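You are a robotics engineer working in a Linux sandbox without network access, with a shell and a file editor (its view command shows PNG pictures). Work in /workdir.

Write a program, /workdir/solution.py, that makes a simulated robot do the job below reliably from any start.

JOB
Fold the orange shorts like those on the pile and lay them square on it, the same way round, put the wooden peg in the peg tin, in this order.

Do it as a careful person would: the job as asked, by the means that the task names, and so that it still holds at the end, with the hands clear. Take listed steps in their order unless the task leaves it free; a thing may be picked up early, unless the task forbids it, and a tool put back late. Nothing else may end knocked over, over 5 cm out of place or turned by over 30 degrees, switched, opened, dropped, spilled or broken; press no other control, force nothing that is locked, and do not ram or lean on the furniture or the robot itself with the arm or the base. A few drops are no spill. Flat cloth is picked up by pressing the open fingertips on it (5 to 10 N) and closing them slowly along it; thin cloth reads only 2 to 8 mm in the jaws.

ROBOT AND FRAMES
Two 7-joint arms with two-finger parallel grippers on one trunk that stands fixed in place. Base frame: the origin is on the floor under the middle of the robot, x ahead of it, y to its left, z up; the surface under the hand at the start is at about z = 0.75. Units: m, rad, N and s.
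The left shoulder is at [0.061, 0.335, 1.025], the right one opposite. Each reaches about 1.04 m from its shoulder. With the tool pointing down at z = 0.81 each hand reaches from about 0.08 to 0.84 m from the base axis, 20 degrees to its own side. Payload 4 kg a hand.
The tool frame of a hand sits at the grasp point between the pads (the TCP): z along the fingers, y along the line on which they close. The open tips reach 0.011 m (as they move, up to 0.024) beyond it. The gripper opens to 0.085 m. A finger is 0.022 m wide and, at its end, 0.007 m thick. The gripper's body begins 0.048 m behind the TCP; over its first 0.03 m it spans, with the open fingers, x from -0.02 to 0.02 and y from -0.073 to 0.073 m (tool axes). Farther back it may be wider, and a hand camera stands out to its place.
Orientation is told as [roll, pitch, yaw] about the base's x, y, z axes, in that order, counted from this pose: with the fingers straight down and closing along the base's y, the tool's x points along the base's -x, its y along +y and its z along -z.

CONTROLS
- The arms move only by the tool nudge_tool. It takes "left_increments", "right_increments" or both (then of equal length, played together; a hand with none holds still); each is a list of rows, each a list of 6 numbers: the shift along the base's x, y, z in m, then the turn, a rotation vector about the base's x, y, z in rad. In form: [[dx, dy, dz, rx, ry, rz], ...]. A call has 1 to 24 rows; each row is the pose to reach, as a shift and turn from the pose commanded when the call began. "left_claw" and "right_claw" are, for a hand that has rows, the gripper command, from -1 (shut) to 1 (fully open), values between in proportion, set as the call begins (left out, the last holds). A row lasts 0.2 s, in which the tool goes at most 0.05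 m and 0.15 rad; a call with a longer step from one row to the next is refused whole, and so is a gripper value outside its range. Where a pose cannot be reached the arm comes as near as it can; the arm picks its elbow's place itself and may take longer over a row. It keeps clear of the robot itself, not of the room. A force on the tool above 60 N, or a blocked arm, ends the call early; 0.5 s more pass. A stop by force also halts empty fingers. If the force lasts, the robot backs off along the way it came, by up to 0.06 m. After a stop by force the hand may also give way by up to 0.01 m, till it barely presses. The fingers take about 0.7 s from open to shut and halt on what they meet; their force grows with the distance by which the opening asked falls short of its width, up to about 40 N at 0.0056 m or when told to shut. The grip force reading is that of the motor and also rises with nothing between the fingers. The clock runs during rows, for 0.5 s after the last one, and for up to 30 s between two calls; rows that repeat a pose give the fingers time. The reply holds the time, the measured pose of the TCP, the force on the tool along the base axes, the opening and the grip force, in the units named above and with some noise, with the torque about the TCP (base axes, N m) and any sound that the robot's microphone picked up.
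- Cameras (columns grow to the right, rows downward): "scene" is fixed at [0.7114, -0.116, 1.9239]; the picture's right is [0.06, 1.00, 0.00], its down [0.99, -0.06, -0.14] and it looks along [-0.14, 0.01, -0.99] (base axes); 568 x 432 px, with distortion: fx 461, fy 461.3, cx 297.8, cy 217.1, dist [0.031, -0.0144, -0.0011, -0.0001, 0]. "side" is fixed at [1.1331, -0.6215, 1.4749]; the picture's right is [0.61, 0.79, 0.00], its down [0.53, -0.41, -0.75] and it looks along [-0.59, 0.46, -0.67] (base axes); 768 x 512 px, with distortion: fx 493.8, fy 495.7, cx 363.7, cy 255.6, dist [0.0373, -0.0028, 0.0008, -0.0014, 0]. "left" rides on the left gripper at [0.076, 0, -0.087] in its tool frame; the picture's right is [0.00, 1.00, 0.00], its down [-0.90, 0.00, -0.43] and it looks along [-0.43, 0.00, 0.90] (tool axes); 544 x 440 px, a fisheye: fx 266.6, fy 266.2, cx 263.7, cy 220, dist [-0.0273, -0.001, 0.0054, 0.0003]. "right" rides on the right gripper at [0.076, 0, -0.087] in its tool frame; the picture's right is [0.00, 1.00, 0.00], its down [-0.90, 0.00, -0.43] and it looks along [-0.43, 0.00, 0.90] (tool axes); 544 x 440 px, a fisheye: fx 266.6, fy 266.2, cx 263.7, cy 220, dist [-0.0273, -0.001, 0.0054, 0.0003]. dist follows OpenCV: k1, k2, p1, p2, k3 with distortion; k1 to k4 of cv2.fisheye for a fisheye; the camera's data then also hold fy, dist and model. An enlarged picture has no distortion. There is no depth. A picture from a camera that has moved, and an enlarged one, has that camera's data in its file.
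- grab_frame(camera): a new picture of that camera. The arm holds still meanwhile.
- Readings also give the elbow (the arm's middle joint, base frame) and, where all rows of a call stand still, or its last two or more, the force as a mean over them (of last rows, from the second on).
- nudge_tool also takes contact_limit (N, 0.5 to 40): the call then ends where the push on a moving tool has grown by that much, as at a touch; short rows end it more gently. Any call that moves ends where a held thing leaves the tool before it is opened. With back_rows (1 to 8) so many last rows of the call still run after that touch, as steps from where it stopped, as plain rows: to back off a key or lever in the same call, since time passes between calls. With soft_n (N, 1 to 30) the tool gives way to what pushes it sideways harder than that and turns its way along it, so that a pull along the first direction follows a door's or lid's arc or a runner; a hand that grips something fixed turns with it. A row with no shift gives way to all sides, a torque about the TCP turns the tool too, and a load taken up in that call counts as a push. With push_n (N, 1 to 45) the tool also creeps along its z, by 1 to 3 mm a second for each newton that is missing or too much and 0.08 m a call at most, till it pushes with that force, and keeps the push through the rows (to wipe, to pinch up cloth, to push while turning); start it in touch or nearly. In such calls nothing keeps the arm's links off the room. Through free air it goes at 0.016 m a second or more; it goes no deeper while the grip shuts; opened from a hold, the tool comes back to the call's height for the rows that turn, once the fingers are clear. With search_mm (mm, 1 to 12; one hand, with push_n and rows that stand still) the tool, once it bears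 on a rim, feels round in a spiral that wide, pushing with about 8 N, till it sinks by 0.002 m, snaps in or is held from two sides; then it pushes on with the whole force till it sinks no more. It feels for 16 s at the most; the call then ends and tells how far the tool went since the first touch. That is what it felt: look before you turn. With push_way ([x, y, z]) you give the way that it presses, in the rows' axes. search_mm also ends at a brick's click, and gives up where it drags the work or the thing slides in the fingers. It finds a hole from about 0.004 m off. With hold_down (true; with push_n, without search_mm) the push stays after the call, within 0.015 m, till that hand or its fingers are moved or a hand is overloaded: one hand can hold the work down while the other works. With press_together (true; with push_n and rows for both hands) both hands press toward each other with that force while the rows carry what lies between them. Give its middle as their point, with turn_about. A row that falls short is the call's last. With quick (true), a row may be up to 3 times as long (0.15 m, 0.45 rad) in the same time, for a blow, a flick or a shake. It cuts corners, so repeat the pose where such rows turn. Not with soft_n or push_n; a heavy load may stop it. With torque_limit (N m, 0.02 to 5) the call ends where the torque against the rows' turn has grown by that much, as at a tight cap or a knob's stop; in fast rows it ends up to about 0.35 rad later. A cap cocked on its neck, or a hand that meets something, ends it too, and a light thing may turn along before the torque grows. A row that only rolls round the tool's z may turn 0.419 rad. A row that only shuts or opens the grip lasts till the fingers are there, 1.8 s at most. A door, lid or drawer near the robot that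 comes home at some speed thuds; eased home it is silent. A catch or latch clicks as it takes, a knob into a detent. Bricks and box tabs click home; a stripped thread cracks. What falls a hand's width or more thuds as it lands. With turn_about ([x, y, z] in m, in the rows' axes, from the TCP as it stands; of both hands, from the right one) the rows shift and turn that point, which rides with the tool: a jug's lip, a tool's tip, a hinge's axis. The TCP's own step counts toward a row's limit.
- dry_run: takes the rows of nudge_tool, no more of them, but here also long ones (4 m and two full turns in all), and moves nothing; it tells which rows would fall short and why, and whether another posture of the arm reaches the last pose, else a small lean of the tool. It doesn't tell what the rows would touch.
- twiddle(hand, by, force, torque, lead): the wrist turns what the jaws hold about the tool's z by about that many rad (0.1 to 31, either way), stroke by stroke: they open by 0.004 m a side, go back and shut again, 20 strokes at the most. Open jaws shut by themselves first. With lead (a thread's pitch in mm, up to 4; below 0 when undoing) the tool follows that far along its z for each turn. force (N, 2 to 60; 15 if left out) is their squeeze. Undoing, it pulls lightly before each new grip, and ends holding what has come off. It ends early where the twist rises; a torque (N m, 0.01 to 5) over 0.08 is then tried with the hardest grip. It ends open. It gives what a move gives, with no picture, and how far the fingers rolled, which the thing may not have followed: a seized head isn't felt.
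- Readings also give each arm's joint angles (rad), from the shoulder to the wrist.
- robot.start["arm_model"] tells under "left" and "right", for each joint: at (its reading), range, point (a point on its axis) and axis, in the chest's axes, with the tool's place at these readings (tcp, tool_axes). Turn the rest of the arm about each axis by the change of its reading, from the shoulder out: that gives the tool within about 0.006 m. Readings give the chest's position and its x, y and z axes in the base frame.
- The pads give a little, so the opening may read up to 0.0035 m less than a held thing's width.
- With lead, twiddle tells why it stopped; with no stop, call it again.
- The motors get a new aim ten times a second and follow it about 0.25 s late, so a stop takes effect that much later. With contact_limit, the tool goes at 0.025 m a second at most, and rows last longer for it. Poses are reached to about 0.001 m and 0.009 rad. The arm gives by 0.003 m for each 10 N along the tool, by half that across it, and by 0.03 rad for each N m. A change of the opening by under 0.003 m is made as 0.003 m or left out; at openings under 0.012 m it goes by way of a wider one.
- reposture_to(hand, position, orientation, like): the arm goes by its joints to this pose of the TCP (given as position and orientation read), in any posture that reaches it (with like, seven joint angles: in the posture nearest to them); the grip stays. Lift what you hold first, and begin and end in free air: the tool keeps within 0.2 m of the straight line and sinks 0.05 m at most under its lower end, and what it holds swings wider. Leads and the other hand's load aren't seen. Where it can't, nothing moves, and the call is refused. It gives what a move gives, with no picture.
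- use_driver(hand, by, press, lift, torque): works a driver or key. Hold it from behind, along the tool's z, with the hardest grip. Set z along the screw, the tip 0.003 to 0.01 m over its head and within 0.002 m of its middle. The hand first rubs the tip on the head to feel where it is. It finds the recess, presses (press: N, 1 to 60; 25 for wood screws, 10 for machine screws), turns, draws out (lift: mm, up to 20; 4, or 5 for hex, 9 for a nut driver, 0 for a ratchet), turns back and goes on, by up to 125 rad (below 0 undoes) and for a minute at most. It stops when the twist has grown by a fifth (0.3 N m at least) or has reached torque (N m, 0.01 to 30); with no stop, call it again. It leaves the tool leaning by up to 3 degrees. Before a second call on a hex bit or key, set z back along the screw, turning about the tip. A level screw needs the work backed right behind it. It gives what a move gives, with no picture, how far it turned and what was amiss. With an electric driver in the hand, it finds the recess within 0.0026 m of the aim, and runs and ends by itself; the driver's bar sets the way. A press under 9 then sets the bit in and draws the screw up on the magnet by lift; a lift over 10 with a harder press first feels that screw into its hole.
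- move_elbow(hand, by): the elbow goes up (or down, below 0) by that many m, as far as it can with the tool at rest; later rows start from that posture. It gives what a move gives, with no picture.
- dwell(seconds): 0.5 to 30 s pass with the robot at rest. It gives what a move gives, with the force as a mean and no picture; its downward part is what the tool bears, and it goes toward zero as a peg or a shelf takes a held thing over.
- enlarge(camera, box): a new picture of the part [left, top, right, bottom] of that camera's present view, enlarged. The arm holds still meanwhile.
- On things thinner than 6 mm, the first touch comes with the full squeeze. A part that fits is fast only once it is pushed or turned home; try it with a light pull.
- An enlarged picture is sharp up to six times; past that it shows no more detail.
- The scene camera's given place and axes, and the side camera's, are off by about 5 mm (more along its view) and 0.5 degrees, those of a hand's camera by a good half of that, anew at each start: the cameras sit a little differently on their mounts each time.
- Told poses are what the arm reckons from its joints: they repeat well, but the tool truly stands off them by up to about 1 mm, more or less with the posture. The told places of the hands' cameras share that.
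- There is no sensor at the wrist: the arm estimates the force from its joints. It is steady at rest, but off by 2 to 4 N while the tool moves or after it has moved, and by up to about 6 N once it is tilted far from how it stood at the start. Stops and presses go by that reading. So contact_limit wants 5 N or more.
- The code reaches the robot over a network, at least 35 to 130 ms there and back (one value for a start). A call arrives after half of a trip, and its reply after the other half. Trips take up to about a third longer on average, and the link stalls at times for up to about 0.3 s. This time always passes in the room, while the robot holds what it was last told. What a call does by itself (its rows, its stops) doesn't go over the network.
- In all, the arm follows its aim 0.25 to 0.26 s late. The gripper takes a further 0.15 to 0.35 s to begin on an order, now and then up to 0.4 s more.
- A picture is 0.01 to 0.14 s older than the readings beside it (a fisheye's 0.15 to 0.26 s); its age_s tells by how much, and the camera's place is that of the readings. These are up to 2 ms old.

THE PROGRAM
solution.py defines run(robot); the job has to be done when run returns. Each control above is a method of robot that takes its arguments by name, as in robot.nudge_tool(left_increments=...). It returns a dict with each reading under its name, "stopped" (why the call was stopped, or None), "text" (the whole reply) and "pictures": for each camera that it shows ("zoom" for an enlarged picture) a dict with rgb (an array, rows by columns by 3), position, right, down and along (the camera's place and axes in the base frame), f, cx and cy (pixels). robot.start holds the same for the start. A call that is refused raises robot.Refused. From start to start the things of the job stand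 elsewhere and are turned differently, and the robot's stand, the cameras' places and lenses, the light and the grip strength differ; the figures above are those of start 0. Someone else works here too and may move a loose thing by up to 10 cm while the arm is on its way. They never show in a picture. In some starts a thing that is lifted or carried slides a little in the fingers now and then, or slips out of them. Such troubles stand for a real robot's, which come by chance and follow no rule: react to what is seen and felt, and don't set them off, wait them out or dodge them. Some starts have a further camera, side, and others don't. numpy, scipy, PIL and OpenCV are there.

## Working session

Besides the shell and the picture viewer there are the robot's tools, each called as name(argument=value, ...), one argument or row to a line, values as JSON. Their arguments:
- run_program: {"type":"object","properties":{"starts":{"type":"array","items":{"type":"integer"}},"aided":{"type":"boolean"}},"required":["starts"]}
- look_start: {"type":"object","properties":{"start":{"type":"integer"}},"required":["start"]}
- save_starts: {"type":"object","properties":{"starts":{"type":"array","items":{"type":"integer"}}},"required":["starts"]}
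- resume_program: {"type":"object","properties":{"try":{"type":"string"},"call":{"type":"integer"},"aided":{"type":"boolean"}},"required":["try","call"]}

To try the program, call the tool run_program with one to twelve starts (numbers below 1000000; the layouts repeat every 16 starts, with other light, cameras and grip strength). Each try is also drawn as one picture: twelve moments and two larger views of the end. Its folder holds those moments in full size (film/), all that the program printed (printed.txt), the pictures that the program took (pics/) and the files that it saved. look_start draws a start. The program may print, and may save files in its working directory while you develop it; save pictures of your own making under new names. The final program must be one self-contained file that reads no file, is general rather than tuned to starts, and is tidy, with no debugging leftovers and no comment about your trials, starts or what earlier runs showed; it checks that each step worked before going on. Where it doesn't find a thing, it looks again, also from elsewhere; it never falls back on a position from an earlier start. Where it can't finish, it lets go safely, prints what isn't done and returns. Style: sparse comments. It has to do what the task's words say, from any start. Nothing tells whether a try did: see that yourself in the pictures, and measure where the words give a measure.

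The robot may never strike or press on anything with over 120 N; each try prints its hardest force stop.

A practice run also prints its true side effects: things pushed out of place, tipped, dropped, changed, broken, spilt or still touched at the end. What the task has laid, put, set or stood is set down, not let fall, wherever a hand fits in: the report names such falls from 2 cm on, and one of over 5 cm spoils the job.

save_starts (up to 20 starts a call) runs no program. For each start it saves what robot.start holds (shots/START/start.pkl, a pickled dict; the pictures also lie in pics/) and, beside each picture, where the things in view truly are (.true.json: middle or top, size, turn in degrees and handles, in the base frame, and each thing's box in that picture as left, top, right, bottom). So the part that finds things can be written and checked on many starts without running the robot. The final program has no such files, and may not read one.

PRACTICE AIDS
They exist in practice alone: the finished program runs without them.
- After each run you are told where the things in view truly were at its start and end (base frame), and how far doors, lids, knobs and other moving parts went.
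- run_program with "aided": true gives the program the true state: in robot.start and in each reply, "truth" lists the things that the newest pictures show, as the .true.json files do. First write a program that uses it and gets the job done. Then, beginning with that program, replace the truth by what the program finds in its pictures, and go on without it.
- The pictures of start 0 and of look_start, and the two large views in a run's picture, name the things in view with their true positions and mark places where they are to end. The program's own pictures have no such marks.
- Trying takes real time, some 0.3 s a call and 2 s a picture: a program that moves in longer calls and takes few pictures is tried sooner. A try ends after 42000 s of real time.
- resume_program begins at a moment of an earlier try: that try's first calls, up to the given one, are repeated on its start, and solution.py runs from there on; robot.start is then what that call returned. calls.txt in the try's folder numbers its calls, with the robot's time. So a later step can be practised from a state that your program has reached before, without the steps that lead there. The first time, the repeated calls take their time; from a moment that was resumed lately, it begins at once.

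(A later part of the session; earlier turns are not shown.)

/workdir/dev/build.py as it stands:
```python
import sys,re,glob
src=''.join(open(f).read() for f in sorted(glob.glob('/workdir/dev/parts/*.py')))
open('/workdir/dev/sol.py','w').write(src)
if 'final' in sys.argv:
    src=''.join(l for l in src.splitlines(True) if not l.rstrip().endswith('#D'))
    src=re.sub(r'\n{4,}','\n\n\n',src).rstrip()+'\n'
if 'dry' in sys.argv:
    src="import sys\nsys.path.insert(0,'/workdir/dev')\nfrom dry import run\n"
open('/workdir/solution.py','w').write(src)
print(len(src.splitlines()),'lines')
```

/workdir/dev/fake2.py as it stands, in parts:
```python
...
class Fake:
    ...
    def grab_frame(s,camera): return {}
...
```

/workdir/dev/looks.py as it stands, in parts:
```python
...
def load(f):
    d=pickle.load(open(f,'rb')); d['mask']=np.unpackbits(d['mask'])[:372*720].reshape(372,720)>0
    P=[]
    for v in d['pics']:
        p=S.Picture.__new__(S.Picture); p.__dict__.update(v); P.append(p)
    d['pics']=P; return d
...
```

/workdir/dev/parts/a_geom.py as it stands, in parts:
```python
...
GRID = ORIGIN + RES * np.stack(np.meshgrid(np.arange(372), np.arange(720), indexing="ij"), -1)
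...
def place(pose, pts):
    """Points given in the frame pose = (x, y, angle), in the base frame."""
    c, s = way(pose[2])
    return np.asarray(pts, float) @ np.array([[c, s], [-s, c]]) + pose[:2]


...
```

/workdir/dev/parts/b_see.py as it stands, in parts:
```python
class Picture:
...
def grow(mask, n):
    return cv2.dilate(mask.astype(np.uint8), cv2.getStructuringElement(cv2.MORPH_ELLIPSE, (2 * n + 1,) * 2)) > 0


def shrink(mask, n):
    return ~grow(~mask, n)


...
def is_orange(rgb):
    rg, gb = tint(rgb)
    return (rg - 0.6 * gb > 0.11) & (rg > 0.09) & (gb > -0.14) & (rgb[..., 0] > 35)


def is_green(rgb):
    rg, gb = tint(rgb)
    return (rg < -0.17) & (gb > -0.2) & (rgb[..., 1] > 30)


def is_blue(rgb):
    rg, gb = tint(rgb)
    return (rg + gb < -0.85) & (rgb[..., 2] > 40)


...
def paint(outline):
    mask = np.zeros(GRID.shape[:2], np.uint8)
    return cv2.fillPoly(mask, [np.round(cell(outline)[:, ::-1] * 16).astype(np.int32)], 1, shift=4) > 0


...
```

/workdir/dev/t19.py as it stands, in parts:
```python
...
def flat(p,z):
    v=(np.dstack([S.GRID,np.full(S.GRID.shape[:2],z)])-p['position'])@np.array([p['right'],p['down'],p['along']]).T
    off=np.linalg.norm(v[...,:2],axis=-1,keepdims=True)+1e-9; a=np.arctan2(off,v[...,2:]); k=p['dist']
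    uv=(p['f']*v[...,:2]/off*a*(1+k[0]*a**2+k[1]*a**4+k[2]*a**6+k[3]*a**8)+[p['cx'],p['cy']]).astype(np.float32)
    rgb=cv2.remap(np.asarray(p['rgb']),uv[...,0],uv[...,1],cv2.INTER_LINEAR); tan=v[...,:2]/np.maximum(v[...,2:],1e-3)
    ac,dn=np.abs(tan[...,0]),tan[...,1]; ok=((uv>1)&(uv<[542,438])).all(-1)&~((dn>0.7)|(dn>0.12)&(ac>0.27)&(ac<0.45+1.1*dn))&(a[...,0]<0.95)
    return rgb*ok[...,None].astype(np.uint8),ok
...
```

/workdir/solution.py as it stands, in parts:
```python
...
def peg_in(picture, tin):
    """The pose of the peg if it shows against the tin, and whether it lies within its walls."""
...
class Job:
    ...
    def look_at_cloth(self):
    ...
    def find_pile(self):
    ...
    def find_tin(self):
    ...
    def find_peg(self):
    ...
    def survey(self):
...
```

```bash
cd /workdir && cat > dev/t21.py <<'EOF'
import sys,glob,pickle; sys.path.insert(0,'/workdir/dev')
import numpy as np,sol as S,cv2
from looks import load
np.set_printoptions(linewidth=200,suppress=True,precision=2)
for run in sys.argv[1:]:
    print(run, [np.median(cv2.imread(f'/workdir/runs/{run}/pics/000_{h}.png')[100:250,150:400,::-1].reshape(-1,3),0) for h in S.HANDS])
    for f in sorted(glob.glob(f'/workdir/runs/{run}/look*.pkl'))[:9]:
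        d=load(f); out=[]
        for p in d['pics']:
            rgb,ok=p.flat(); ok=S.shrink(ok,3)
            t=ok&~S.grow(d['mask'],14)&(S.GRID[...,0]>0.32)&(S.GRID[...,0]<0.98)&~S.grow(S.paint(S.place(d['pile'],S.PILE_BOX)),14)
            o=ok&S.shrink(d['mask'],6)
            out+=[np.median(rgb[t],0),np.median(rgb[o],0),'|']
        print('  ',*out)
EOF
python3 dev/t21.py 017_start40 017_start41 017_start27 017_start36
```

```text
017_start40 [array([255., 231., 168.]), array([208., 167., 114.])]
   [208. 167. 115.] [196. 119.  75.] | [194. 163. 108.] [188. 117.  71.] |
   [210. 168. 114.] [190. 115.  74.] | [207. 174. 116.] [188. 118.  72.] |
   [223. 179. 122.] [217. 132.  83.] | [197. 166. 111.] [191. 119.  72.] |
   [219. 178. 122.] [214. 128.  79.] | [204. 173. 117.] [199. 126.  77.] |
   [220. 177. 122.] [221. 132.  81.] | [197. 167. 114.] [197. 123.  74.] |
   [214. 172. 118.] [215. 129.  79.] | [188. 159. 109.] [187. 117.  70.] |
   [217. 175. 120.] [219. 132.  81.] | [206. 175. 119.] [206. 130.  78.] |
   [214. 173. 119.] [210. 126.  78.] | [205. 168. 113.] [199. 127.  79.] |
   [219. 173. 117.] [233. 141.  88.] | [206. 173. 116.] [202. 127.  76.] |
017_start41 [array([255., 227., 159.]), array([243., 197., 138.])]
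   [223. 170. 112.] [214. 123.  74.] | [207. 163. 108.] [199. 116.  70.] |
   [237. 179. 117.] [237. 136.  82.] | [224. 177. 118.] [215. 126.  75.] |
   [236. 179. 119.] [234. 135.  81.] | [219. 174. 116.] [215. 127.  76.] |
   [240. 184. 122.] [239. 136.  81.] | [202. 161. 109.] [201. 119.  71.] |
   [250. 191. 126.] [252. 145.  85.] | [221. 176. 119.] [223. 132.  79.] |
   [222. 170. 112.] [223. 126.  74.] | [214. 170. 114.] [216. 128.  76.] |
   [234. 179. 117.] [236. 134.  79.] | [204. 161. 108.] [210. 124.  74.] |
   [243. 186. 122.] [247. 141.  83.] | [209. 165. 111.] [212. 125.  74.] |
   [216. 170. 113.] [226. 134.  80.] | [198. 156. 102.] [205. 121.  72.] |
017_start27 [array([237., 191., 132.]), array([219., 173., 114.])]
   [211. 162. 105.] [199. 114.  69.] | [205. 160. 104.] [193. 112.  66.] |
   [203. 157. 103.] [197. 114.  68.] | [202. 160. 105.] [194. 113.  66.] |
   [211. 163. 108.] [205. 118.  71.] | [207. 164. 108.] [203. 118.  71.] |
   [211. 164. 107.] [212. 122.  73.] | [185. 147.  97.] [192. 112.  66.] |
   [198. 153. 100.] [199. 114.  67.] | [180. 142.  93.] [184. 106.  62.] |
   [209. 162. 107.] [211. 121.  72.] | [180. 142.  94.] [186. 108.  63.] |
   [199. 154. 101.] [200. 114.  67.] | [186. 147.  96.] [189. 110.  64.] |
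   [195. 153. 100.] [200. 116.  67.] | [188. 147.  94.] [198. 115.  67.] |
   [200. 150. 101.] [205. 120.  75.] | [199. 156. 101.] [199. 116.  68.] |
017_start36 [array([225., 184., 135.]), array([239., 188., 130.])]
   [209. 164. 113.] [208. 121.  78.] | [203. 161. 109.] [198. 117.  74.] |
   [201. 156. 108.] [204. 120.  78.] | [209. 165. 112.] [211. 125.  79.] |
   [191. 153. 108.] [211. 124.  79.] | [201. 160. 109.] [196. 115.  71.] |
   [200. 157. 110.] [197. 114.  71.] | [216. 173. 121.] [207. 121.  75.] |
   [221. 174. 122.] [223. 130.  82.] | [210. 168. 118.] [207. 122.  75.] |
   [207. 163. 115.] [205. 118.  74.] | [198. 158. 110.] [195. 114.  70.] |
   [215. 169. 120.] [212. 123.  77.] | [204. 163. 113.] [200. 117.  72.] |
   [208. 163. 114.] [209. 121.  76.] | [215. 172. 120.] [215. 126.  78.] |
   [189. 149. 100.] [185. 106.  65.] | [200. 159. 108.] [195. 113.  69.] |
```

```bash
cd /workdir && cp -r dev/parts dev/parts_017 && python3 dev/build.py && cat >> solution.py <<'EOF'


def run(robot):
    job = Job(robot)
    try:
        job.survey()
        job.look_at_cloth()
        job.rig.robot.grab_frame(camera="left")
        job.rig.robot.grab_frame(camera="right")
        job.find_pile()
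        peg_in(job.find_tin(), job.tin)
        job.find_peg()
    except Trouble as t:
        print("T", t)
EOF
cat > dev/t22.py <<'EOF'
import sys,glob,json; sys.path.insert(0,'/workdir/dev')
import numpy as np,sol as S,cv2
np.set_printoptions(linewidth=200,suppress=True,precision=2)
R=[]
for run in sorted(glob.glob('/workdir/runs/01[2-9]_start*')):
    fs=sorted(glob.glob(run+'/pics/*_zoom.png'))[:14]; v=[]
    for f in fs:
        im=cv2.imread(f)[...,::-1]; v.append((im[...,0]>=253).mean())
    print(run.split('/')[-1],(100*np.array(v)).round().astype(int))
EOF
python3 dev/t22.py
```

```text
1284 lines
012_start0 [0 0 0 0 0 0 0 0 0 0 0 0 0 0]
012_start1 [0 0 0 0 0 0 0 0 0 0 0 0 0 0]
012_start10 [ 8 29 13  0  0 10  0  3  0  1  0  2  0 11]
012_start11 [1 0 0 0 0 2 0 0 0 1 0 1 0 2]
012_start2 [ 0  0  0  2  0  0  0  0  0  0  0  0 10  0]
012_start3 [0 0 0 0 0 0 0 0 0 0 0 0 0 0]
012_start4 [0 0 0 0 0 2 0 0 0 9 0 0 0 2]
012_start5 [0 0 0 0 0 3 1 0 0 0 4 0 0 0]
012_start6 [ 7  1  0  9 14 15  3  0  0  3  4  0 14  0]
012_start7 [4 0 0 0 0 0 0 8 0 3 0 7 2 0]
012_start8 [0 0 0 0 0 0 0 0 0 0 0 0 0 0]
012_start9 [ 2  0  0  0 12  1 12  0  1  0  6  0  7  1]
013_start0 []
013_start2 []
013_start6 []
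013_start9 []
014_start1 []
014_start11 []
014_start12 []
014_start2 []
014_start6 []
014_start7 []
015_start12 [ 0  0  0  8  0  6  0  0  0  2  4  0  0 13]
015_start13 [0 0 0 3 0 0 0 0 0 0 0 0 0 4]
015_start14 [16  0  0  0  0  0  0  0  0  2  1  0  0  0]
015_start15 [3 0 0 1 0 0 0 9 0 0 0 0 0 0]
015_start16 [0 0 0 5 0 0 0 0 0 5 5 0 0 0]
015_start17 [18  0  0  0  0  0  0  0  0  0  5  0  0  0]
015_start18 [0 1 3 8 0 0 0 0 0 5 0 0 0 7]
015_start19 [0 0 0 0 0 0 0 0 0 0 0 0 0 0]
015_start20 [16  0  0  1  0  0  5  0  0  8  4  0  0  5]
015_start21 [0 0 0 0 0 0 0 0 0 0 0 0 0 0]
015_start22 [0 0 0 0 0 0 0 0 0 8 5 0 0 6]
015_start23 [0 0 0 7 0 0 0 0 0 7 4 0 0 2]
016_start12 [ 0  0  0  8  0  5  0  0  0  2  4  0  0 13]
016_start14 [16  0  0  0  0  0  0  0  0  1  1  0  0  0]
016_start15 [3 0 0 1 0 0 0 9 0 0 0 0 0 0]
016_start16 [0 0 0 5 0 0 0 0 0 5 5 0 0 0]
016_start17 [18  0  0  0  0  0  0  0  0  0  5  0  0  0]
016_start18 [0 1 3 3 0 0 0 0 0 5 0 0 0 5]
016_start20 [16  0  0  1  0  0  4  0  0  8  4  0  0  5]
016_start21 [0 0 0 0 0 0 0 0 0 0 0 0 0 0]
016_start22 [0 0 0 0 0 0 0 0 0 8 5 0 0 1]
016_start24 [16 23  0  4  0  0  2  0  3  0  5  0  0  5]
016_start25 [ 4 36 26 13  0  4  0  0  0  3  1  0  0  0]
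016_start26 [11  0  0  3  0  0  0  0  0  2  4  0  5  0]
017_start27 [0 0 0 0 0 0 0 0 0 0 0 0 0 0]
017_start29 [14  6  0  4  0  0  0  4  0  2  2  0  1  1]
017_start32 [ 0  6  0  0  0  0  1  0  3  0  3  0 10  1]
017_start33 [0 0 0 1 0 0 0 0 0 0 0 0 0 0]
017_start35 [0 0 0 0 0 0 0 0 0 0 1 0 0 0]
017_start36 [1 2 0 0 0 0 0 0 0 0 0 0 0 0]
017_start37 [11  0  0  0  0  1  0  0  0  0  0  0  0  0]
017_start38 [1 0 0 0 0 0 4 0 0 0 3 0 0 3]
017_start39 [27  0  0  2  0  0  2  0  0  0  3  0  0  1]
017_start40 [2 0 5 0 0 2 0 0 0 0 0 0 0 0]
017_start41 [ 0 66  2 27 33  6  0 12  0  3  0  0  0  0]
017_start42 [15  0  0  0  0  0  0  0  0  0  2  0  0  0]
```

run_program(
  starts=[5022,5000,5014,5013,5020,5011,5028,5051,5044,5024,5043,5039],
  aided=true,
)

```text
start 5022: the program ran to its end; ended at 40 s after 30 calls; force stops 0; side effects: none; picture: runs/021_start5022/film.png
truly, at the start (base frame, m): orange walking shorts middle [0.759, -0.374, 0.778], its own corners (two of the hem, then the upper outer ends) [[0.796, -0.397, 0.751], [0.789, -0.304, 0.751], [0.803, -0.291, 0.794], [0.824, -0.418, 0.76]], the middle of its top edge [0.769, -0.291, 0.801], 22% lying open; wooden peg middle [0.491, 0.356, 0.755], turned -163.0 degrees; peg tin top [0.312, 0.376, 0.754], turned -109.0 degrees; peg tin middle [0.312, 0.376, 0.765], turned -109.0 degrees; folded shorts middle [0.431, -0.447, 0.774], turned -88.0 degrees; folded shorts middle [0.412, -0.461, 0.758], turned -91.0 degrees
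truly, at the end (base frame, m): orange walking shorts middle [0.759, -0.374, 0.778], its own corners (two of the hem, then the upper outer ends) [[0.796, -0.397, 0.751], [0.789, -0.304, 0.751], [0.803, -0.291, 0.794], [0.824, -0.418, 0.76]], the middle of its top edge [0.769, -0.291, 0.801], 22% lying open; wooden peg middle [0.491, 0.356, 0.755], turned -163.0 degrees; peg tin top [0.312, 0.376, 0.754], turned -109.0 degrees; peg tin middle [0.312, 0.376, 0.765], turned -109.0 degrees; folded shorts middle [0.431, -0.447, 0.774], turned -88.0 degrees; folded shorts middle [0.412, -0.461, 0.758], turned -91.0 degrees

start 5000: the program ran to its end; ended at 43 s after 30 calls; force stops 0; side effects: none; picture: runs/021_start5000/film.png
truly, at the start (base frame, m): orange walking shorts middle [0.473, -0.047, 0.782], its own corners (two of the hem, then the upper outer ends) [[0.418, -0.026, 0.751], [0.435, -0.155, 0.751], [0.553, -0.167, 0.752], [0.569, -0.016, 0.753]], the middle of its top edge [0.498, -0.124, 0.752], 18% lying open; wooden peg middle [0.449, 0.346, 0.755], turned -137.0 degrees; peg tin top [0.337, 0.234, 0.754], turned -95.0 degrees; peg tin middle [0.337, 0.234, 0.765], turned -95.0 degrees
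truly, at the end (base frame, m): orange walking shorts middle [0.473, -0.047, 0.782], its own corners (two of the hem, then the upper outer ends) [[0.418, -0.026, 0.751], [0.435, -0.155, 0.751], [0.553, -0.167, 0.752], [0.569, -0.016, 0.753]], the middle of its top edge [0.498, -0.124, 0.752], 18% lying open; wooden peg middle [0.449, 0.346, 0.755], turned -137.0 degrees; peg tin top [0.337, 0.234, 0.754], turned -95.0 degrees; peg tin middle [0.337, 0.234, 0.765], turned -95.0 degrees; folded shorts middle [0.527, -0.39, 0.774], turned -87.0 degrees; folded shorts middle [0.51, -0.403, 0.758], turned -89.0 degrees

start 5014: the program ran to its end; ended at 32 s after 16 calls; force stops 0; side effects: none; picture: runs/021_start5014/film.png
truly, at the start (base frame, m): orange walking shorts middle [0.537, -0.124, 0.782], its own corners (two of the hem, then the upper outer ends) [[0.592, -0.144, 0.751], [0.575, -0.015, 0.751], [0.457, -0.003, 0.752], [0.441, -0.154, 0.753]], the middle of its top edge [0.512, -0.047, 0.752], 18% lying open; wooden peg middle [0.587, 0.269, 0.755], turned -84.0 degrees; peg tin top [0.45, 0.227, 0.754], turned -80.0 degrees; peg tin middle [0.45, 0.227, 0.765], turned -80.0 degrees
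truly, at the end (base frame, m): orange walking shorts middle [0.537, -0.124, 0.782], its own corners (two of the hem, then the upper outer ends) [[0.592, -0.144, 0.751], [0.575, -0.015, 0.751], [0.457, -0.003, 0.752], [0.441, -0.154, 0.753]], the middle of its top edge [0.512, -0.047, 0.752], 18% lying open; wooden peg middle [0.587, 0.269, 0.755], turned -84.0 degrees; peg tin top [0.45, 0.227, 0.754], turned -80.0 degrees; peg tin middle [0.45, 0.227, 0.765], turned -80.0 degrees
T stopped in row 18 (right hand): the arm was blocked (hand on the other arm); the commanded pose is now the measured one

start 5013: the program ran to its end; ended at 33 s after 16 calls; force stops 0; side effects: none; picture: runs/021_start5013/film.png
truly, at the start (base frame, m): orange walking shorts middle [0.757, -0.33, 0.778], its own corners (two of the hem, then the upper outer ends) [[0.79, -0.357, 0.751], [0.794, -0.264, 0.751], [0.81, -0.252, 0.794], [0.816, -0.381, 0.76]], the middle of its top edge [0.776, -0.249, 0.801], 22% lying open; wooden peg middle [0.541, 0.503, 0.755], turned -130.0 degrees; peg tin top [0.299, 0.424, 0.754], turned -113.0 degrees; folded shorts middle [0.428, -0.333, 0.774], turned -91.0 degrees; peg tin middle [0.299, 0.424, 0.765], turned -113.0 degrees; folded shorts middle [0.409, -0.345, 0.758], turned -94.0 degrees
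truly, at the end (base frame, m): orange walking shorts middle [0.757, -0.33, 0.778], its own corners (two of the hem, then the upper outer ends) [[0.79, -0.357, 0.751], [0.794, -0.264, 0.751], [0.81, -0.252, 0.794], [0.816, -0.381, 0.76]], the middle of its top edge [0.776, -0.249, 0.801], 22% lying open; wooden peg middle [0.541, 0.503, 0.755], turned -130.0 degrees; peg tin top [0.299, 0.424, 0.754], turned -113.0 degrees; peg tin middle [0.299, 0.424, 0.765], turned -113.0 degrees
T stopped in row 20 (left hand): the arm was blocked (hand on the other arm); the commanded pose is now the measured one

start 5020: the program ran to its end; ended at 24 s after 10 calls; force stops 0; side effects: none; picture: runs/021_start5020/film.png
truly, at the start (base frame, m): orange walking shorts middle [0.797, -0.472, 0.778], its own corners (two of the hem, then the upper outer ends) [[0.832, -0.498, 0.751], [0.832, -0.405, 0.751], [0.847, -0.392, 0.794], [0.859, -0.52, 0.76]], the middle of its top edge [0.813, -0.39, 0.801], 22% lying open; wooden peg middle [0.495, 0.282, 0.755], turned -28.0 degrees; peg tin top [0.353, 0.233, 0.754], turned -104.0 degrees; folded shorts middle [0.483, -0.467, 0.774], turned -89.0 degrees; folded shorts middle [0.464, -0.481, 0.758], turned -92.0 degrees; peg tin middle [0.353, 0.233, 0.765], turned -104.0 degrees
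truly, at the end (base frame, m): orange walking shorts middle [0.797, -0.472, 0.778], its own corners (two of the hem, then the upper outer ends) [[0.832, -0.498, 0.751], [0.832, -0.405, 0.751], [0.847, -0.392, 0.794], [0.859, -0.52, 0.76]], the middle of its top edge [0.813, -0.39, 0.801], 22% lying open; wooden peg middle [0.495, 0.282, 0.755], turned -28.0 degrees; peg tin top [0.353, 0.233, 0.754], turned -104.0 degrees
T the pile is not in view

start 5011: the program ran to its end; ended at 28 s after 14 calls; force stops 0; side effects: none; picture: runs/021_start5011/film.png
truly, at the start (base frame, m): orange walking shorts middle [0.755, -0.339, 0.778], its own corners (two of the hem, then the upper outer ends) [[0.794, -0.356, 0.751], [0.775, -0.265, 0.751], [0.787, -0.25, 0.794], [0.825, -0.373, 0.76]], the middle of its top edge [0.753, -0.255, 0.801], 22% lying open; wooden peg middle [0.512, 0.465, 0.755], turned -6.0 degrees; peg tin top [0.322, 0.395, 0.754], turned -94.0 degrees; folded shorts middle [0.423, -0.332, 0.774], turned -90.0 degrees; folded shorts middle [0.404, -0.345, 0.758], turned -93.0 degrees; peg tin middle [0.322, 0.395, 0.765], turned -94.0 degrees
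truly, at the end (base frame, m): orange walking shorts middle [0.755, -0.339, 0.778], its own corners (two of the hem, then the upper outer ends) [[0.794, -0.356, 0.751], [0.775, -0.265, 0.751], [0.787, -0.25, 0.794], [0.825, -0.373, 0.76]], the middle of its top edge [0.753, -0.255, 0.801], 22% lying open; wooden peg middle [0.512, 0.465, 0.755], turned -6.0 degrees; peg tin top [0.322, 0.395, 0.754], turned -94.0 degrees; peg tin middle [0.322, 0.395, 0.765], turned -94.0 degrees
T stopped in row 7 (left hand): the arm was blocked (hand on the other arm); the commanded pose is now the measured one

start 5028: the program ran to its end; ended at 43 s after 30 calls; force stops 0; side effects: none; picture: runs/021_start5028/film.png
truly, at the start (base frame, m): orange walking shorts middle [0.537, 0.026, 0.782], its own corners (two of the hem, then the upper outer ends) [[0.592, 0.006, 0.751], [0.575, 0.135, 0.751], [0.457, 0.147, 0.752], [0.441, -0.004, 0.753]], the middle of its top edge [0.512, 0.103, 0.752], 18% lying open; wooden peg middle [0.572, 0.423, 0.755], turned -163.0 degrees; peg tin top [0.39, 0.439, 0.754], turned -64.0 degrees; peg tin middle [0.39, 0.439, 0.765], turned -64.0 degrees; folded shorts middle [0.535, -0.295, 0.774], turned -91.0 degrees; folded shorts middle [0.515, -0.308, 0.758], turned -93.0 degrees
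truly, at the end (base frame, m): orange walking shorts middle [0.537, 0.026, 0.782], its own corners (two of the hem, then the upper outer ends) [[0.592, 0.006, 0.751], [0.575, 0.135, 0.751], [0.457, 0.147, 0.752], [0.441, -0.004, 0.753]], the middle of its top edge [0.512, 0.103, 0.752], 18% lying open; wooden peg middle [0.572, 0.423, 0.755], turned -163.0 degrees; peg tin top [0.39, 0.439, 0.754], turned -64.0 degrees; peg tin middle [0.39, 0.439, 0.765], turned -64.0 degrees; folded shorts middle [0.535, -0.295, 0.774], turned -91.0 degrees

start 5051: the program ran to its end; ended at 42 s after 30 calls; force stops 0; side effects: none; picture: runs/021_start5051/film.png
truly, at the start (base frame, m): orange walking shorts middle [0.764, -0.509, 0.778], its own corners (two of the hem, then the upper outer ends) [[0.802, -0.53, 0.751], [0.791, -0.438, 0.751], [0.805, -0.424, 0.794], [0.831, -0.55, 0.76]], the middle of its top edge [0.771, -0.426, 0.801], 22% lying open; wooden peg middle [0.521, 0.243, 0.755], turned -81.0 degrees; peg tin top [0.362, 0.274, 0.754], turned 89.0 degrees; folded shorts middle [0.432, -0.52, 0.774], turned -86.0 degrees; folded shorts middle [0.414, -0.533, 0.758], turned -89.0 degrees; peg tin middle [0.362, 0.274, 0.765], turned 89.0 degrees
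truly, at the end (base frame, m): orange walking shorts middle [0.764, -0.509, 0.778], its own corners (two of the hem, then the upper outer ends) [[0.802, -0.53, 0.751], [0.791, -0.438, 0.751], [0.805, -0.424, 0.794], [0.831, -0.55, 0.76]], the middle of its top edge [0.771, -0.426, 0.801], 22% lying open; wooden peg middle [0.521, 0.243, 0.755], turned -81.0 degrees; peg tin top [0.362, 0.274, 0.754], turned 89.0 degrees; peg tin middle [0.362, 0.274, 0.765], turned 89.0 degrees; folded shorts middle [0.432, -0.52, 0.774], turned -86.0 degrees; folded shorts middle [0.414, -0.533, 0.758], turned -89.0 degrees

start 5044: the program ran to its end; ended at 42 s after 30 calls; force stops 0; side effects: none; picture: runs/021_start5044/film.png
truly, at the start (base frame, m): orange walking shorts middle [0.537, 0.026, 0.782], its own corners (two of the hem, then the upper outer ends) [[0.592, 0.006, 0.751], [0.575, 0.135, 0.751], [0.457, 0.147, 0.752], [0.441, -0.004, 0.753]], the middle of its top edge [0.512, 0.103, 0.752], 18% lying open; wooden peg middle [0.572, 0.423, 0.755], turned -163.0 degrees; peg tin top [0.39, 0.439, 0.754], turned -64.0 degrees; peg tin middle [0.39, 0.439, 0.765], turned -64.0 degrees; folded shorts middle [0.535, -0.295, 0.774], turned -91.0 degrees; folded shorts middle [0.515, -0.308, 0.758], turned -93.0 degrees
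truly, at the end (base frame, m): orange walking shorts middle [0.537, 0.026, 0.782], its own corners (two of the hem, then the upper outer ends) [[0.592, 0.006, 0.751], [0.575, 0.135, 0.751], [0.457, 0.147, 0.752], [0.441, -0.004, 0.753]], the middle of its top edge [0.512, 0.103, 0.752], 18% lying open; wooden peg middle [0.572, 0.423, 0.755], turned -163.0 degrees; peg tin top [0.39, 0.439, 0.754], turned -64.0 degrees; peg tin middle [0.39, 0.439, 0.765], turned -64.0 degrees; folded shorts middle [0.535, -0.295, 0.774], turned -91.0 degrees

start 5024: the program ran to its end; ended at 42 s after 30 calls; force stops 0; side effects: none; picture: runs/021_start5024/film.png
truly, at the start (base frame, m): orange walking shorts middle [0.82, -0.479, 0.778], its own corners (two of the hem, then the upper outer ends) [[0.859, -0.497, 0.751], [0.842, -0.406, 0.751], [0.854, -0.391, 0.794], [0.89, -0.514, 0.76]], the middle of its top edge [0.82, -0.395, 0.801], 22% lying open; wooden peg middle [0.573, 0.29, 0.755], turned 28.0 degrees; peg tin top [0.43, 0.338, 0.754], turned 90.0 degrees; folded shorts middle [0.483, -0.472, 0.774], turned -93.0 degrees; folded shorts middle [0.463, -0.481, 0.758], turned -95.0 degrees; peg tin middle [0.43, 0.338, 0.765], turned 90.0 degrees
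truly, at the end (base frame, m): orange walking shorts middle [0.82, -0.479, 0.778], its own corners (two of the hem, then the upper outer ends) [[0.859, -0.497, 0.751], [0.842, -0.406, 0.751], [0.854, -0.391, 0.794], [0.89, -0.514, 0.76]], the middle of its top edge [0.82, -0.395, 0.801], 22% lying open; wooden peg middle [0.573, 0.29, 0.755], turned 28.0 degrees; peg tin top [0.43, 0.338, 0.754], turned 90.0 degrees; peg tin middle [0.43, 0.338, 0.765], turned 90.0 degrees; folded shorts middle [0.483, -0.472, 0.774], turned -93.0 degrees; folded shorts middle [0.463, -0.481, 0.758], turned -95.0 degrees

start 5043: the program ran to its end; ended at 41 s after 30 calls; force stops 0; side effects: none; picture: runs/021_start5043/film.png
truly, at the start (base frame, m): orange walking shorts middle [0.755, -0.339, 0.778], its own corners (two of the hem, then the upper outer ends) [[0.794, -0.356, 0.751], [0.775, -0.265, 0.751], [0.787, -0.25, 0.794], [0.825, -0.373, 0.76]], the middle of its top edge [0.753, -0.255, 0.801], 22% lying open; wooden peg middle [0.512, 0.465, 0.755], turned -6.0 degrees; peg tin top [0.322, 0.395, 0.754], turned -94.0 degrees; folded shorts middle [0.423, -0.332, 0.774], turned -90.0 degrees; peg tin middle [0.322, 0.395, 0.765], turned -94.0 degrees; folded shorts middle [0.404, -0.345, 0.758], turned -93.0 degrees
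truly, at the end (base frame, m): orange walking shorts middle [0.755, -0.339, 0.778], its own corners (two of the hem, then the upper outer ends) [[0.794, -0.356, 0.751], [0.775, -0.265, 0.751], [0.787, -0.25, 0.794], [0.825, -0.373, 0.76]], the middle of its top edge [0.753, -0.255, 0.801], 22% lying open; wooden peg middle [0.512, 0.465, 0.755], turned -6.0 degrees; peg tin top [0.322, 0.395, 0.754], turned -94.0 degrees; peg tin middle [0.322, 0.395, 0.765], turned -94.0 degrees; folded shorts middle [0.423, -0.332, 0.774], turned -90.0 degrees; folded shorts middle [0.404, -0.345, 0.758], turned -93.0 degrees

start 5039: the program ran to its end; ended at 41 s after 30 calls; force stops 0; side effects: none; picture: runs/021_start5039/film.png
truly, at the start (base frame, m): orange walking shorts middle [0.735, -0.488, 0.778], its own corners (two of the hem, then the upper outer ends) [[0.772, -0.511, 0.751], [0.765, -0.418, 0.751], [0.779, -0.405, 0.794], [0.8, -0.532, 0.76]], the middle of its top edge [0.745, -0.405, 0.801], 22% lying open; wooden peg middle [0.507, 0.272, 0.755], turned 44.0 degrees; peg tin top [0.335, 0.301, 0.754], turned -85.0 degrees; folded shorts middle [0.437, -0.475, 0.774], turned -88.0 degrees; folded shorts middle [0.418, -0.489, 0.758], turned -91.0 degrees; peg tin middle [0.335, 0.301, 0.765], turned -85.0 degrees
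truly, at the end (base frame, m): orange walking shorts middle [0.735, -0.488, 0.778], its own corners (two of the hem, then the upper outer ends) [[0.772, -0.511, 0.751], [0.765, -0.418, 0.751], [0.779, -0.405, 0.794], [0.8, -0.532, 0.76]], the middle of its top edge [0.745, -0.405, 0.801], 22% lying open; wooden peg middle [0.507, 0.272, 0.755], turned 44.0 degrees; peg tin top [0.335, 0.301, 0.754], turned -85.0 degrees; peg tin middle [0.335, 0.301, 0.765], turned -85.0 degrees; folded shorts middle [0.437, -0.475, 0.774], turned -88.0 degrees; folded shorts middle [0.418, -0.489, 0.758], turned -91.0 degrees
```

```bash
cd /workdir && for s in 5014 5013 5011 5020; do echo == $s; cat runs/021_start$s/log.txt | cut -c1-230; done; for s in 5022 5000 5028 5051 5044 5024 5043 5039; do echo == $s; grep -v "^  [nr]" runs/021_start$s/log.txt | cut -c1-130; done
```

```text
== 5014
VARIANT 5014 {'peel': 0, 'least': 2, 'pat': False, 'looks': 25}
  repose 5s t7.2 l 0.450 0.550 1.120 w85.1 F2 q-0.7,0.3 r 0.435 -0.148 1.062 w85.1 F1 q-0.1,0.3
  repose 5s t13.8 l 0.450 0.550 1.120 w85.1 F2 q-0.7,0.3 r 0.450 -0.550 1.120 w85.1 F3 q-0.7,0.3
  n5  1s t15.4 l 0.450 0.550 1.120 w85.1 F3 q-0.7,0.3 r 0.403 -0.349 1.205 w85.1 F2 q-0.5,0.0
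PILE [0.277 0.619 0.065] 0.41
  n6  2s t18.1 l 0.450 0.550 1.120 w85.1 F3 q-0.7,0.3 r 0.652 -0.351 1.206 w85.1 F2 q-0.2,0.7
PILE [ 0.59   0.556 -1.522] 0.33
  n7  2s t20.9 l 0.404 0.351 1.205 w85.1 F2 q-0.5,0.0 r 0.452 -0.549 1.120 w85.1 F2 q-0.8,0.4
PEG [0.593 0.266 1.695] [27, 4]
  n1  1s t22.6 l 0.402 0.349 1.205 w85.1 F1 q-0.5,0.0 r 0.449 -0.551 1.120 w85.1 F2 q-0.9,0.4
TIN [0.452 0.228 1.742]
  n21  4s t27.6 l 0.583 0.332 1.155 w85.1 F3 q-0.4,0.6 r 0.438 0.353 1.153 w85.1 F1 q1.0,0.8
  n20  4s t32.3 l 0.576 0.246 1.159 w85.1 F3 q0.0,0.6 r 0.512 0.250 1.133 w85.1 F1 q0.6,0.8 stops so far: 1 stopped in row 18 (right hand): the arm was blocked (hand on the other arm); the commanded pose is now the measured one
== 5013
VARIANT 5013 {'peel': 1, 'least': 2, 'pat': True, 'looks': 25}
  repose 4s t6.9 l 0.450 0.550 1.120 w85.2 F2 q-0.8,0.3 r 0.438 -0.139 1.049 w85.2 F1 q0.0,0.4
  repose 5s t13.6 l 0.450 0.550 1.120 w85.2 F1 q-0.8,0.3 r 0.450 -0.550 1.120 w85.2 F4 q-0.7,0.3
  n5  2s t15.9 l 0.450 0.550 1.121 w85.2 F2 q-0.7,0.3 r 0.404 -0.351 1.204 w85.2 F1 q-0.5,0.0
PILE [ 0.549  0.632 -1.535] 0.35
  n6  1s t17.9 l 0.450 0.550 1.120 w85.2 F1 q-0.8,0.3 r 0.653 -0.349 1.204 w85.2 F3 q-0.1,0.7
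PILE [ 0.616  0.412 -3.13 ] 0.23
  n7  2s t19.9 l 0.402 0.350 1.205 w85.2 F1 q-0.5,0.0 r 0.450 -0.550 1.121 w85.2 F2 q-0.8,0.4
PEG [0.537 0.499 0.813] [33]
  n1  1s t21.7 l 0.403 0.350 1.205 w85.2 F1 q-0.5,0.0 r 0.450 -0.549 1.121 w85.2 F1 q-0.8,0.4
TIN [0.299 0.422 1.166]
  n24  4s t27.3 l 0.496 0.569 1.156 w84.0 F26 q-0.8,0.5 r 0.439 0.517 1.154 w81.6 F25 q1.1,1.0
  n20  6s t33.0 l 0.536 0.455 1.161 w85.2 F3 q-0.1,0.4 r 0.575 0.455 1.106 w85.2 F2 q0.7,1.1 stops so far: 1 stopped in row 20 (left hand): the arm was blocked (hand on the other arm); the commanded pose is now the measured one
== 5011
VARIANT 5011 {'peel': 1, 'least': 2, 'pat': False, 'looks': 25}
  repose 4s t7.3 l 0.450 0.550 1.120 w85.2 F1 q-0.8,0.3 r 0.448 -0.102 1.091 w85.2 F0 q0.2,0.4
  repose 5s t14.0 l 0.450 0.550 1.120 w85.2 F0 q-0.8,0.3 r 0.450 -0.550 1.120 w85.2 F1 q-0.7,0.3
  n5  2s t16.3 l 0.450 0.550 1.120 w85.2 F1 q-0.8,0.3 r 0.404 -0.351 1.205 w85.2 F1 q-0.5,0.0
PILE [0.234 0.56  0.043] 0.33
  n5  1s t18.2 l 0.403 0.349 1.205 w85.2 F2 q-0.5,0.0 r 0.450 -0.550 1.119 w85.2 F1 q-0.7,0.3
PEG [0.512 0.462 3.031] [42]
  n1  1s t19.9 l 0.403 0.351 1.206 w85.2 F1 q-0.5,0.0 r 0.450 -0.549 1.121 w85.2 F1 q-0.7,0.3
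TIN [0.323 0.395 1.499]
  n23  4s t25.3 l 0.476 0.536 1.155 w84.0 F34 q-0.8,0.4 r 0.437 0.475 1.153 w84.0 F34 q1.0,0.9
  n20  2s t27.5 l 0.463 0.542 1.151 w85.2 F5 q-0.7,0.3 r 0.495 0.453 1.167 w85.2 F3 q0.9,0.9 stops so far: 1 stopped in row 7 (left hand): the arm was blocked (hand on the other arm); the commanded pose is now the measured one
== 5020
VARIANT 5020 {'peel': 0, 'least': 2, 'pat': False, 'looks': 25}
  repose 5s t6.7 l 0.450 0.550 1.120 w85.2 F1 q-0.7,0.3 r 0.469 -0.276 1.043 w85.2 F0 q-0.7,0.6
  repose 5s t13.4 l 0.450 0.550 1.120 w85.2 F1 q-0.7,0.3 r 0.450 -0.550 1.120 w85.2 F1 q-0.8,0.4
  n5  2s t15.7 l 0.450 0.550 1.120 w85.2 F2 q-0.7,0.3 r 0.403 -0.350 1.205 w85.2 F2 q-0.5,0.0
  n6  1s t17.8 l 0.450 0.550 1.120 w85.2 F2 q-0.7,0.3 r 0.653 -0.350 1.204 w85.2 F0 q-0.1,0.6
  n9  2s t20.4 l 0.449 0.549 1.120 w85.2 F1 q-0.7,0.3 r 0.533 0.000 1.206 w85.2 F3 q0.5,0.6
  n12  3s t24.3 l 0.451 0.550 1.120 w85.2 F0 q-0.7,0.3 r 0.354 -0.499 1.205 w85.2 F1 q-0.6,0.0
== 5022
VARIANT 5022 {'peel': 0, 'least': 2, 'pat': True, 'looks': 25}
PILE [ 0.292 -0.289  0.03 ] 0.05
PEG [0.496 0.352 0.359] [50, 51, 6]
TIN [0.317 0.375 1.24 ]
MATCH 0.98 rival 0.79 [3 6]
MATCH 0.81 rival 0.38 [-9 -3]
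ALIGN {'left': array([-0.00302475,  0.00171391]), 'right': array([ 0.0020729 , -0.00445119])}
SITE [0.31  0.015 0.   ] cost 0.00008
SITE2 [ 0.6    0.275 -2.094] cost 0.00000
LOOK 1 area 0.056 ([[0.796, -0.397, 0.751], [0.789, -0.304, 0.751], [0.803, -0.291, 0.794], [0.824, -0.418, 0.76]], [0.769, -0.291
PILE [ 0.297 -0.3    0.027] 0.03
TIN [0.312 0.375 1.237]
PEG [0.491 0.356 0.291] [51]
== 5000
VARIANT 5000 {'peel': 0, 'least': 2, 'pat': False, 'looks': 25}
PILE [ 0.387 -0.244  0.051] 0.02
PEG [0.45  0.348 0.785] [33, 4, 35]
TIN [0.338 0.239 1.488]
MATCH 0.98 rival 0.79 [-4  1]
MATCH 0.85 rival 0.43 [1 2]
ALIGN {'left': array([-0.00060426, -0.00205162]), 'right': array([-0.00103959,  0.00051511])}
SITE [ 0.4    0.105 -0.175] cost 0.00177
SITE2 [ 0.6    0.35  -2.094] cost 0.00000
LOOK 1 area 0.044 ([[0.418, -0.026, 0.751], [0.435, -0.155, 0.751], [0.553, -0.167, 0.752], [0.569, -0.016, 0.753]], [0.498, -0.12
PILE [ 0.387 -0.245  0.053] 0.03
TIN [0.337 0.235 1.484]
PEG [0.45  0.346 0.785] [35]
== 5028
VARIANT 5028 {'peel': 0, 'least': 2, 'pat': True, 'looks': 25}
PILE [ 0.403 -0.139 -0.016] 0.05
PEG [0.569 0.425 0.322] [29, 4, 44, 4]
TIN [0.387 0.443 2.034]
MATCH 0.99 rival 0.81 [-3 -4]
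MATCH 0.91 rival 0.44 [-5  3]
ALIGN {'left': array([ 0.00174849, -0.0019158 ]), 'right': array([-0.00194405, -0.00232269])}
SITE [0.325 0.105 0.087] cost 0.00192
SITE2 [ 0.66   0.425 -2.356] cost 0.00020
LOOK 1 area 0.044 ([[0.592, 0.006, 0.751], [0.575, 0.135, 0.751], [0.457, 0.147, 0.752], [0.441, -0.004, 0.753]], [0.512, 0.103, 0
PILE [ 0.403 -0.142 -0.012] 0.02
TIN [0.391 0.44  2.034]
PEG [0.571 0.424 0.278] [44, 4]
== 5051
VARIANT 5051 {'peel': 1, 'least': 2, 'pat': False, 'looks': 25}
PILE [ 0.295 -0.374  0.067] 0.05
PEG [0.523 0.242 1.782] [25]
TIN [0.363 0.274 1.549]
MATCH 0.95 rival 0.81 [ 2 -1]
MATCH 0.91 rival 0.46 [3 6]
ALIGN {'left': array([0.00031752, 0.00111598]), 'right': array([-0.00341581,  0.00066506])}
SITE [ 0.325 -0.06   0.   ] cost 0.00005
SITE2 [ 0.6    0.2   -2.094] cost 0.00000
LOOK 1 area 0.059 ([[0.802, -0.53, 0.751], [0.791, -0.438, 0.751], [0.805, -0.424, 0.794], [0.831, -0.55, 0.76]], [0.771, -0.426, 
PILE [ 0.289 -0.379  0.073] 0.03
TIN [0.363 0.274 1.546]
PEG [0.524 0.242 1.782] [28]
== 5044
VARIANT 5044 {'peel': 0, 'least': 2, 'pat': False, 'looks': 25}
PILE [ 0.401 -0.144 -0.016] 0.07
PEG [0.574 0.424 0.322] [27, 4, 37, 4]
TIN [0.393 0.441 2.034]
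MATCH 0.99 rival 0.82 [-1  8]
MATCH 0.90 rival 0.54 [ 4 -1]
ALIGN {'left': array([-0.00417565,  0.00022797]), 'right': array([0.00081699, 0.00197935])}
SITE [0.325 0.105 0.087] cost 0.00174
SITE2 [ 0.645  0.425 -2.269] cost 0.00018
LOOK 1 area 0.044 ([[0.592, 0.006, 0.751], [0.575, 0.135, 0.751], [0.457, 0.147, 0.752], [0.441, -0.004, 0.753]], [0.512, 0.103, 0
PILE [ 0.404 -0.141 -0.014] 0.03
TIN [0.389 0.441 2.027]
PEG [0.571 0.424 0.322] [39, 4]
== 5024
VARIANT 5024 {'peel': 0, 'least': 2, 'pat': False, 'looks': 25}
PILE [ 0.357 -0.306 -0.05 ] 0.04
PEG [0.574 0.288 0.405] [37, 3, 42]
TIN [0.432 0.338 1.571]
MATCH 0.97 rival 0.70 [5 5]
MATCH 0.88 rival 0.42 [-4  1]
ALIGN {'left': array([-0.00279949,  0.00237226]), 'right': array([-0.00016342, -0.00213268])}
SITE [ 0.325 -0.     0.   ] cost 0.00016
SITE2 [ 0.6    0.26  -2.094] cost 0.00000
LOOK 1 area 0.059 ([[0.859, -0.497, 0.751], [0.842, -0.406, 0.751], [0.854, -0.391, 0.794], [0.89, -0.514, 0.76]], [0.82, -0.395, 
PILE [ 0.358 -0.316 -0.047] 0.04
TIN [0.43  0.339 1.571]
PEG [0.573 0.292 0.464] [42]
== 5043
VARIANT 5043 {'peel': 1, 'least': 2, 'pat': True, 'looks': 25}
PILE [ 0.29  -0.181 -0.004] 0.02
PEG [0.515 0.467 3.102] [40]
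TIN [0.324 0.395 1.504]
MATCH 0.98 rival 0.84 [0 5]
MATCH 0.87 rival 0.47 [ 2 -4]
ALIGN {'left': array([-0.00248737,  0.00073976]), 'right': array([0.00217827, 0.00081282])}
SITE [0.31  0.105 0.   ] cost 0.00058
SITE2 [ 0.585  0.38  -2.094] cost 0.00001
LOOK 1 area 0.057 ([[0.794, -0.356, 0.751], [0.775, -0.265, 0.751], [0.787, -0.25, 0.794], [0.825, -0.373, 0.76]], [0.753, -0.255,
PILE [ 0.292 -0.181 -0.004] 0.03
TIN [0.322 0.396 1.503]
PEG [0.513 0.467 3.098] [43]
== 5039
VARIANT 5039 {'peel': 1, 'least': 2, 'pat': False, 'looks': 25}
PILE [ 0.305 -0.326  0.029] 0.04
PEG [0.51  0.272 0.785] [48]
TIN [0.338 0.301 1.661]
MATCH 0.98 rival 0.72 [1 8]
MATCH 0.89 rival 0.44 [7 5]
ALIGN {'left': array([-4.18213791e-03, -8.98015557e-06]), 'right': array([-0.00322274,  0.00307838])}
SITE [ 0.31  -0.015  0.   ] cost 0.00006
SITE2 [ 0.6    0.245 -2.094] cost 0.00000
LOOK 1 area 0.058 ([[0.772, -0.511, 0.751], [0.765, -0.418, 0.751], [0.779, -0.405, 0.794], [0.8, -0.532, 0.76]], [0.745, -0.405, 
PILE [ 0.302 -0.327  0.028] 0.03
TIN [0.332 0.3   1.661]
PEG [0.505 0.272 0.785] [54, 9]
```

View /workdir/runs/021_start5014/film.png

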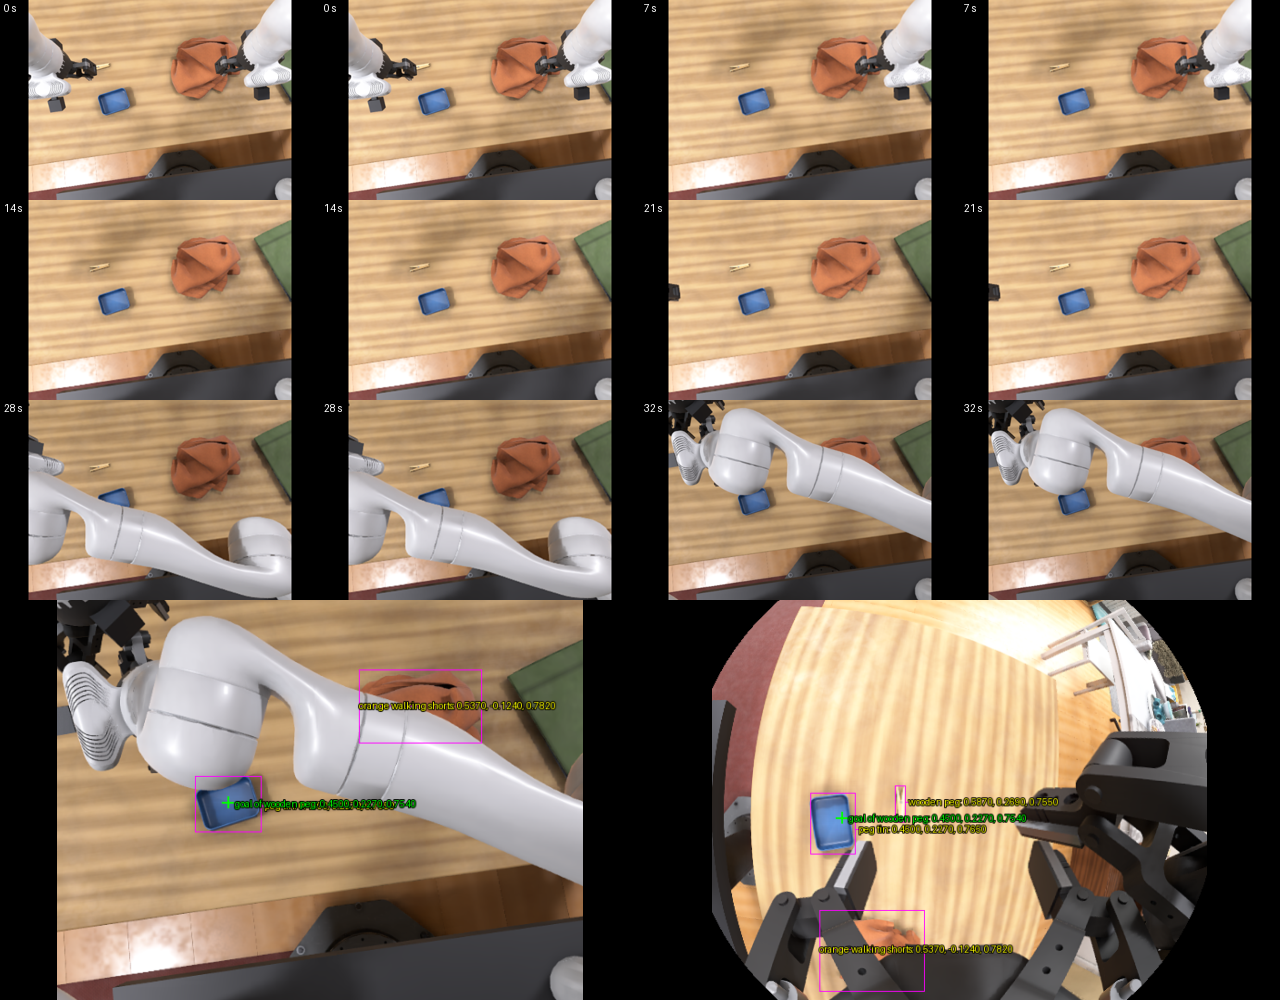

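```bash
cd /workdir && cat > dev/t23.py <<'EOF'
import sys,glob,json; sys.path.insert(0,'/workdir/dev')
import numpy as np,cv2,sol as S
def pics(run):
    for f in sorted(glob.glob(f'/workdir/runs/{run}/pics/*_zoom.png')):
        d=json.load(open(f[:-3]+'json')); d['rgb']=cv2.imread(f)[...,::-1].copy(); yield f,S.Picture(d)
if __name__=='__main__':
    rows=[]
    for a in sys.argv[1:]:
        run,ks=a.split(':'); P=list(pics(run))
        for k in ks.split(','):
            f,p=P[int(k)]; rgb,ok=p.flat(z=0.77); rgb=rgb*ok[...,None].astype(np.uint8)
            m=np.dstack([S.is_orange(rgb),S.is_green(rgb),S.is_blue(rgb)]).astype(np.uint8)*255*ok[...,None].astype(np.uint8)
            im=cv2.resize(np.vstack([rgb,m]),None,fx=0.55,fy=0.55,interpolation=cv2.INTER_AREA); cv2.putText(im,'%s %s'%(run[-4:],k),(3,16),0,0.55,(0,255,255),2); rows.append(im)
    rows+=[rows[0]*0]*(-len(rows)%4)
    cv2.imwrite('/tmp/s.png',np.vstack([np.hstack(rows[i:i+4]) for i in range(0,len(rows),4)])[...,::-1])
EOF
python3 dev/t23.py 021_start5014:0,1 021_start5013:0,1 021_start5011:0 021_start5020:0,1,2 021_start5022:0,3 021_start5000:0 021_start5044:0
```

```text
(no output)
```

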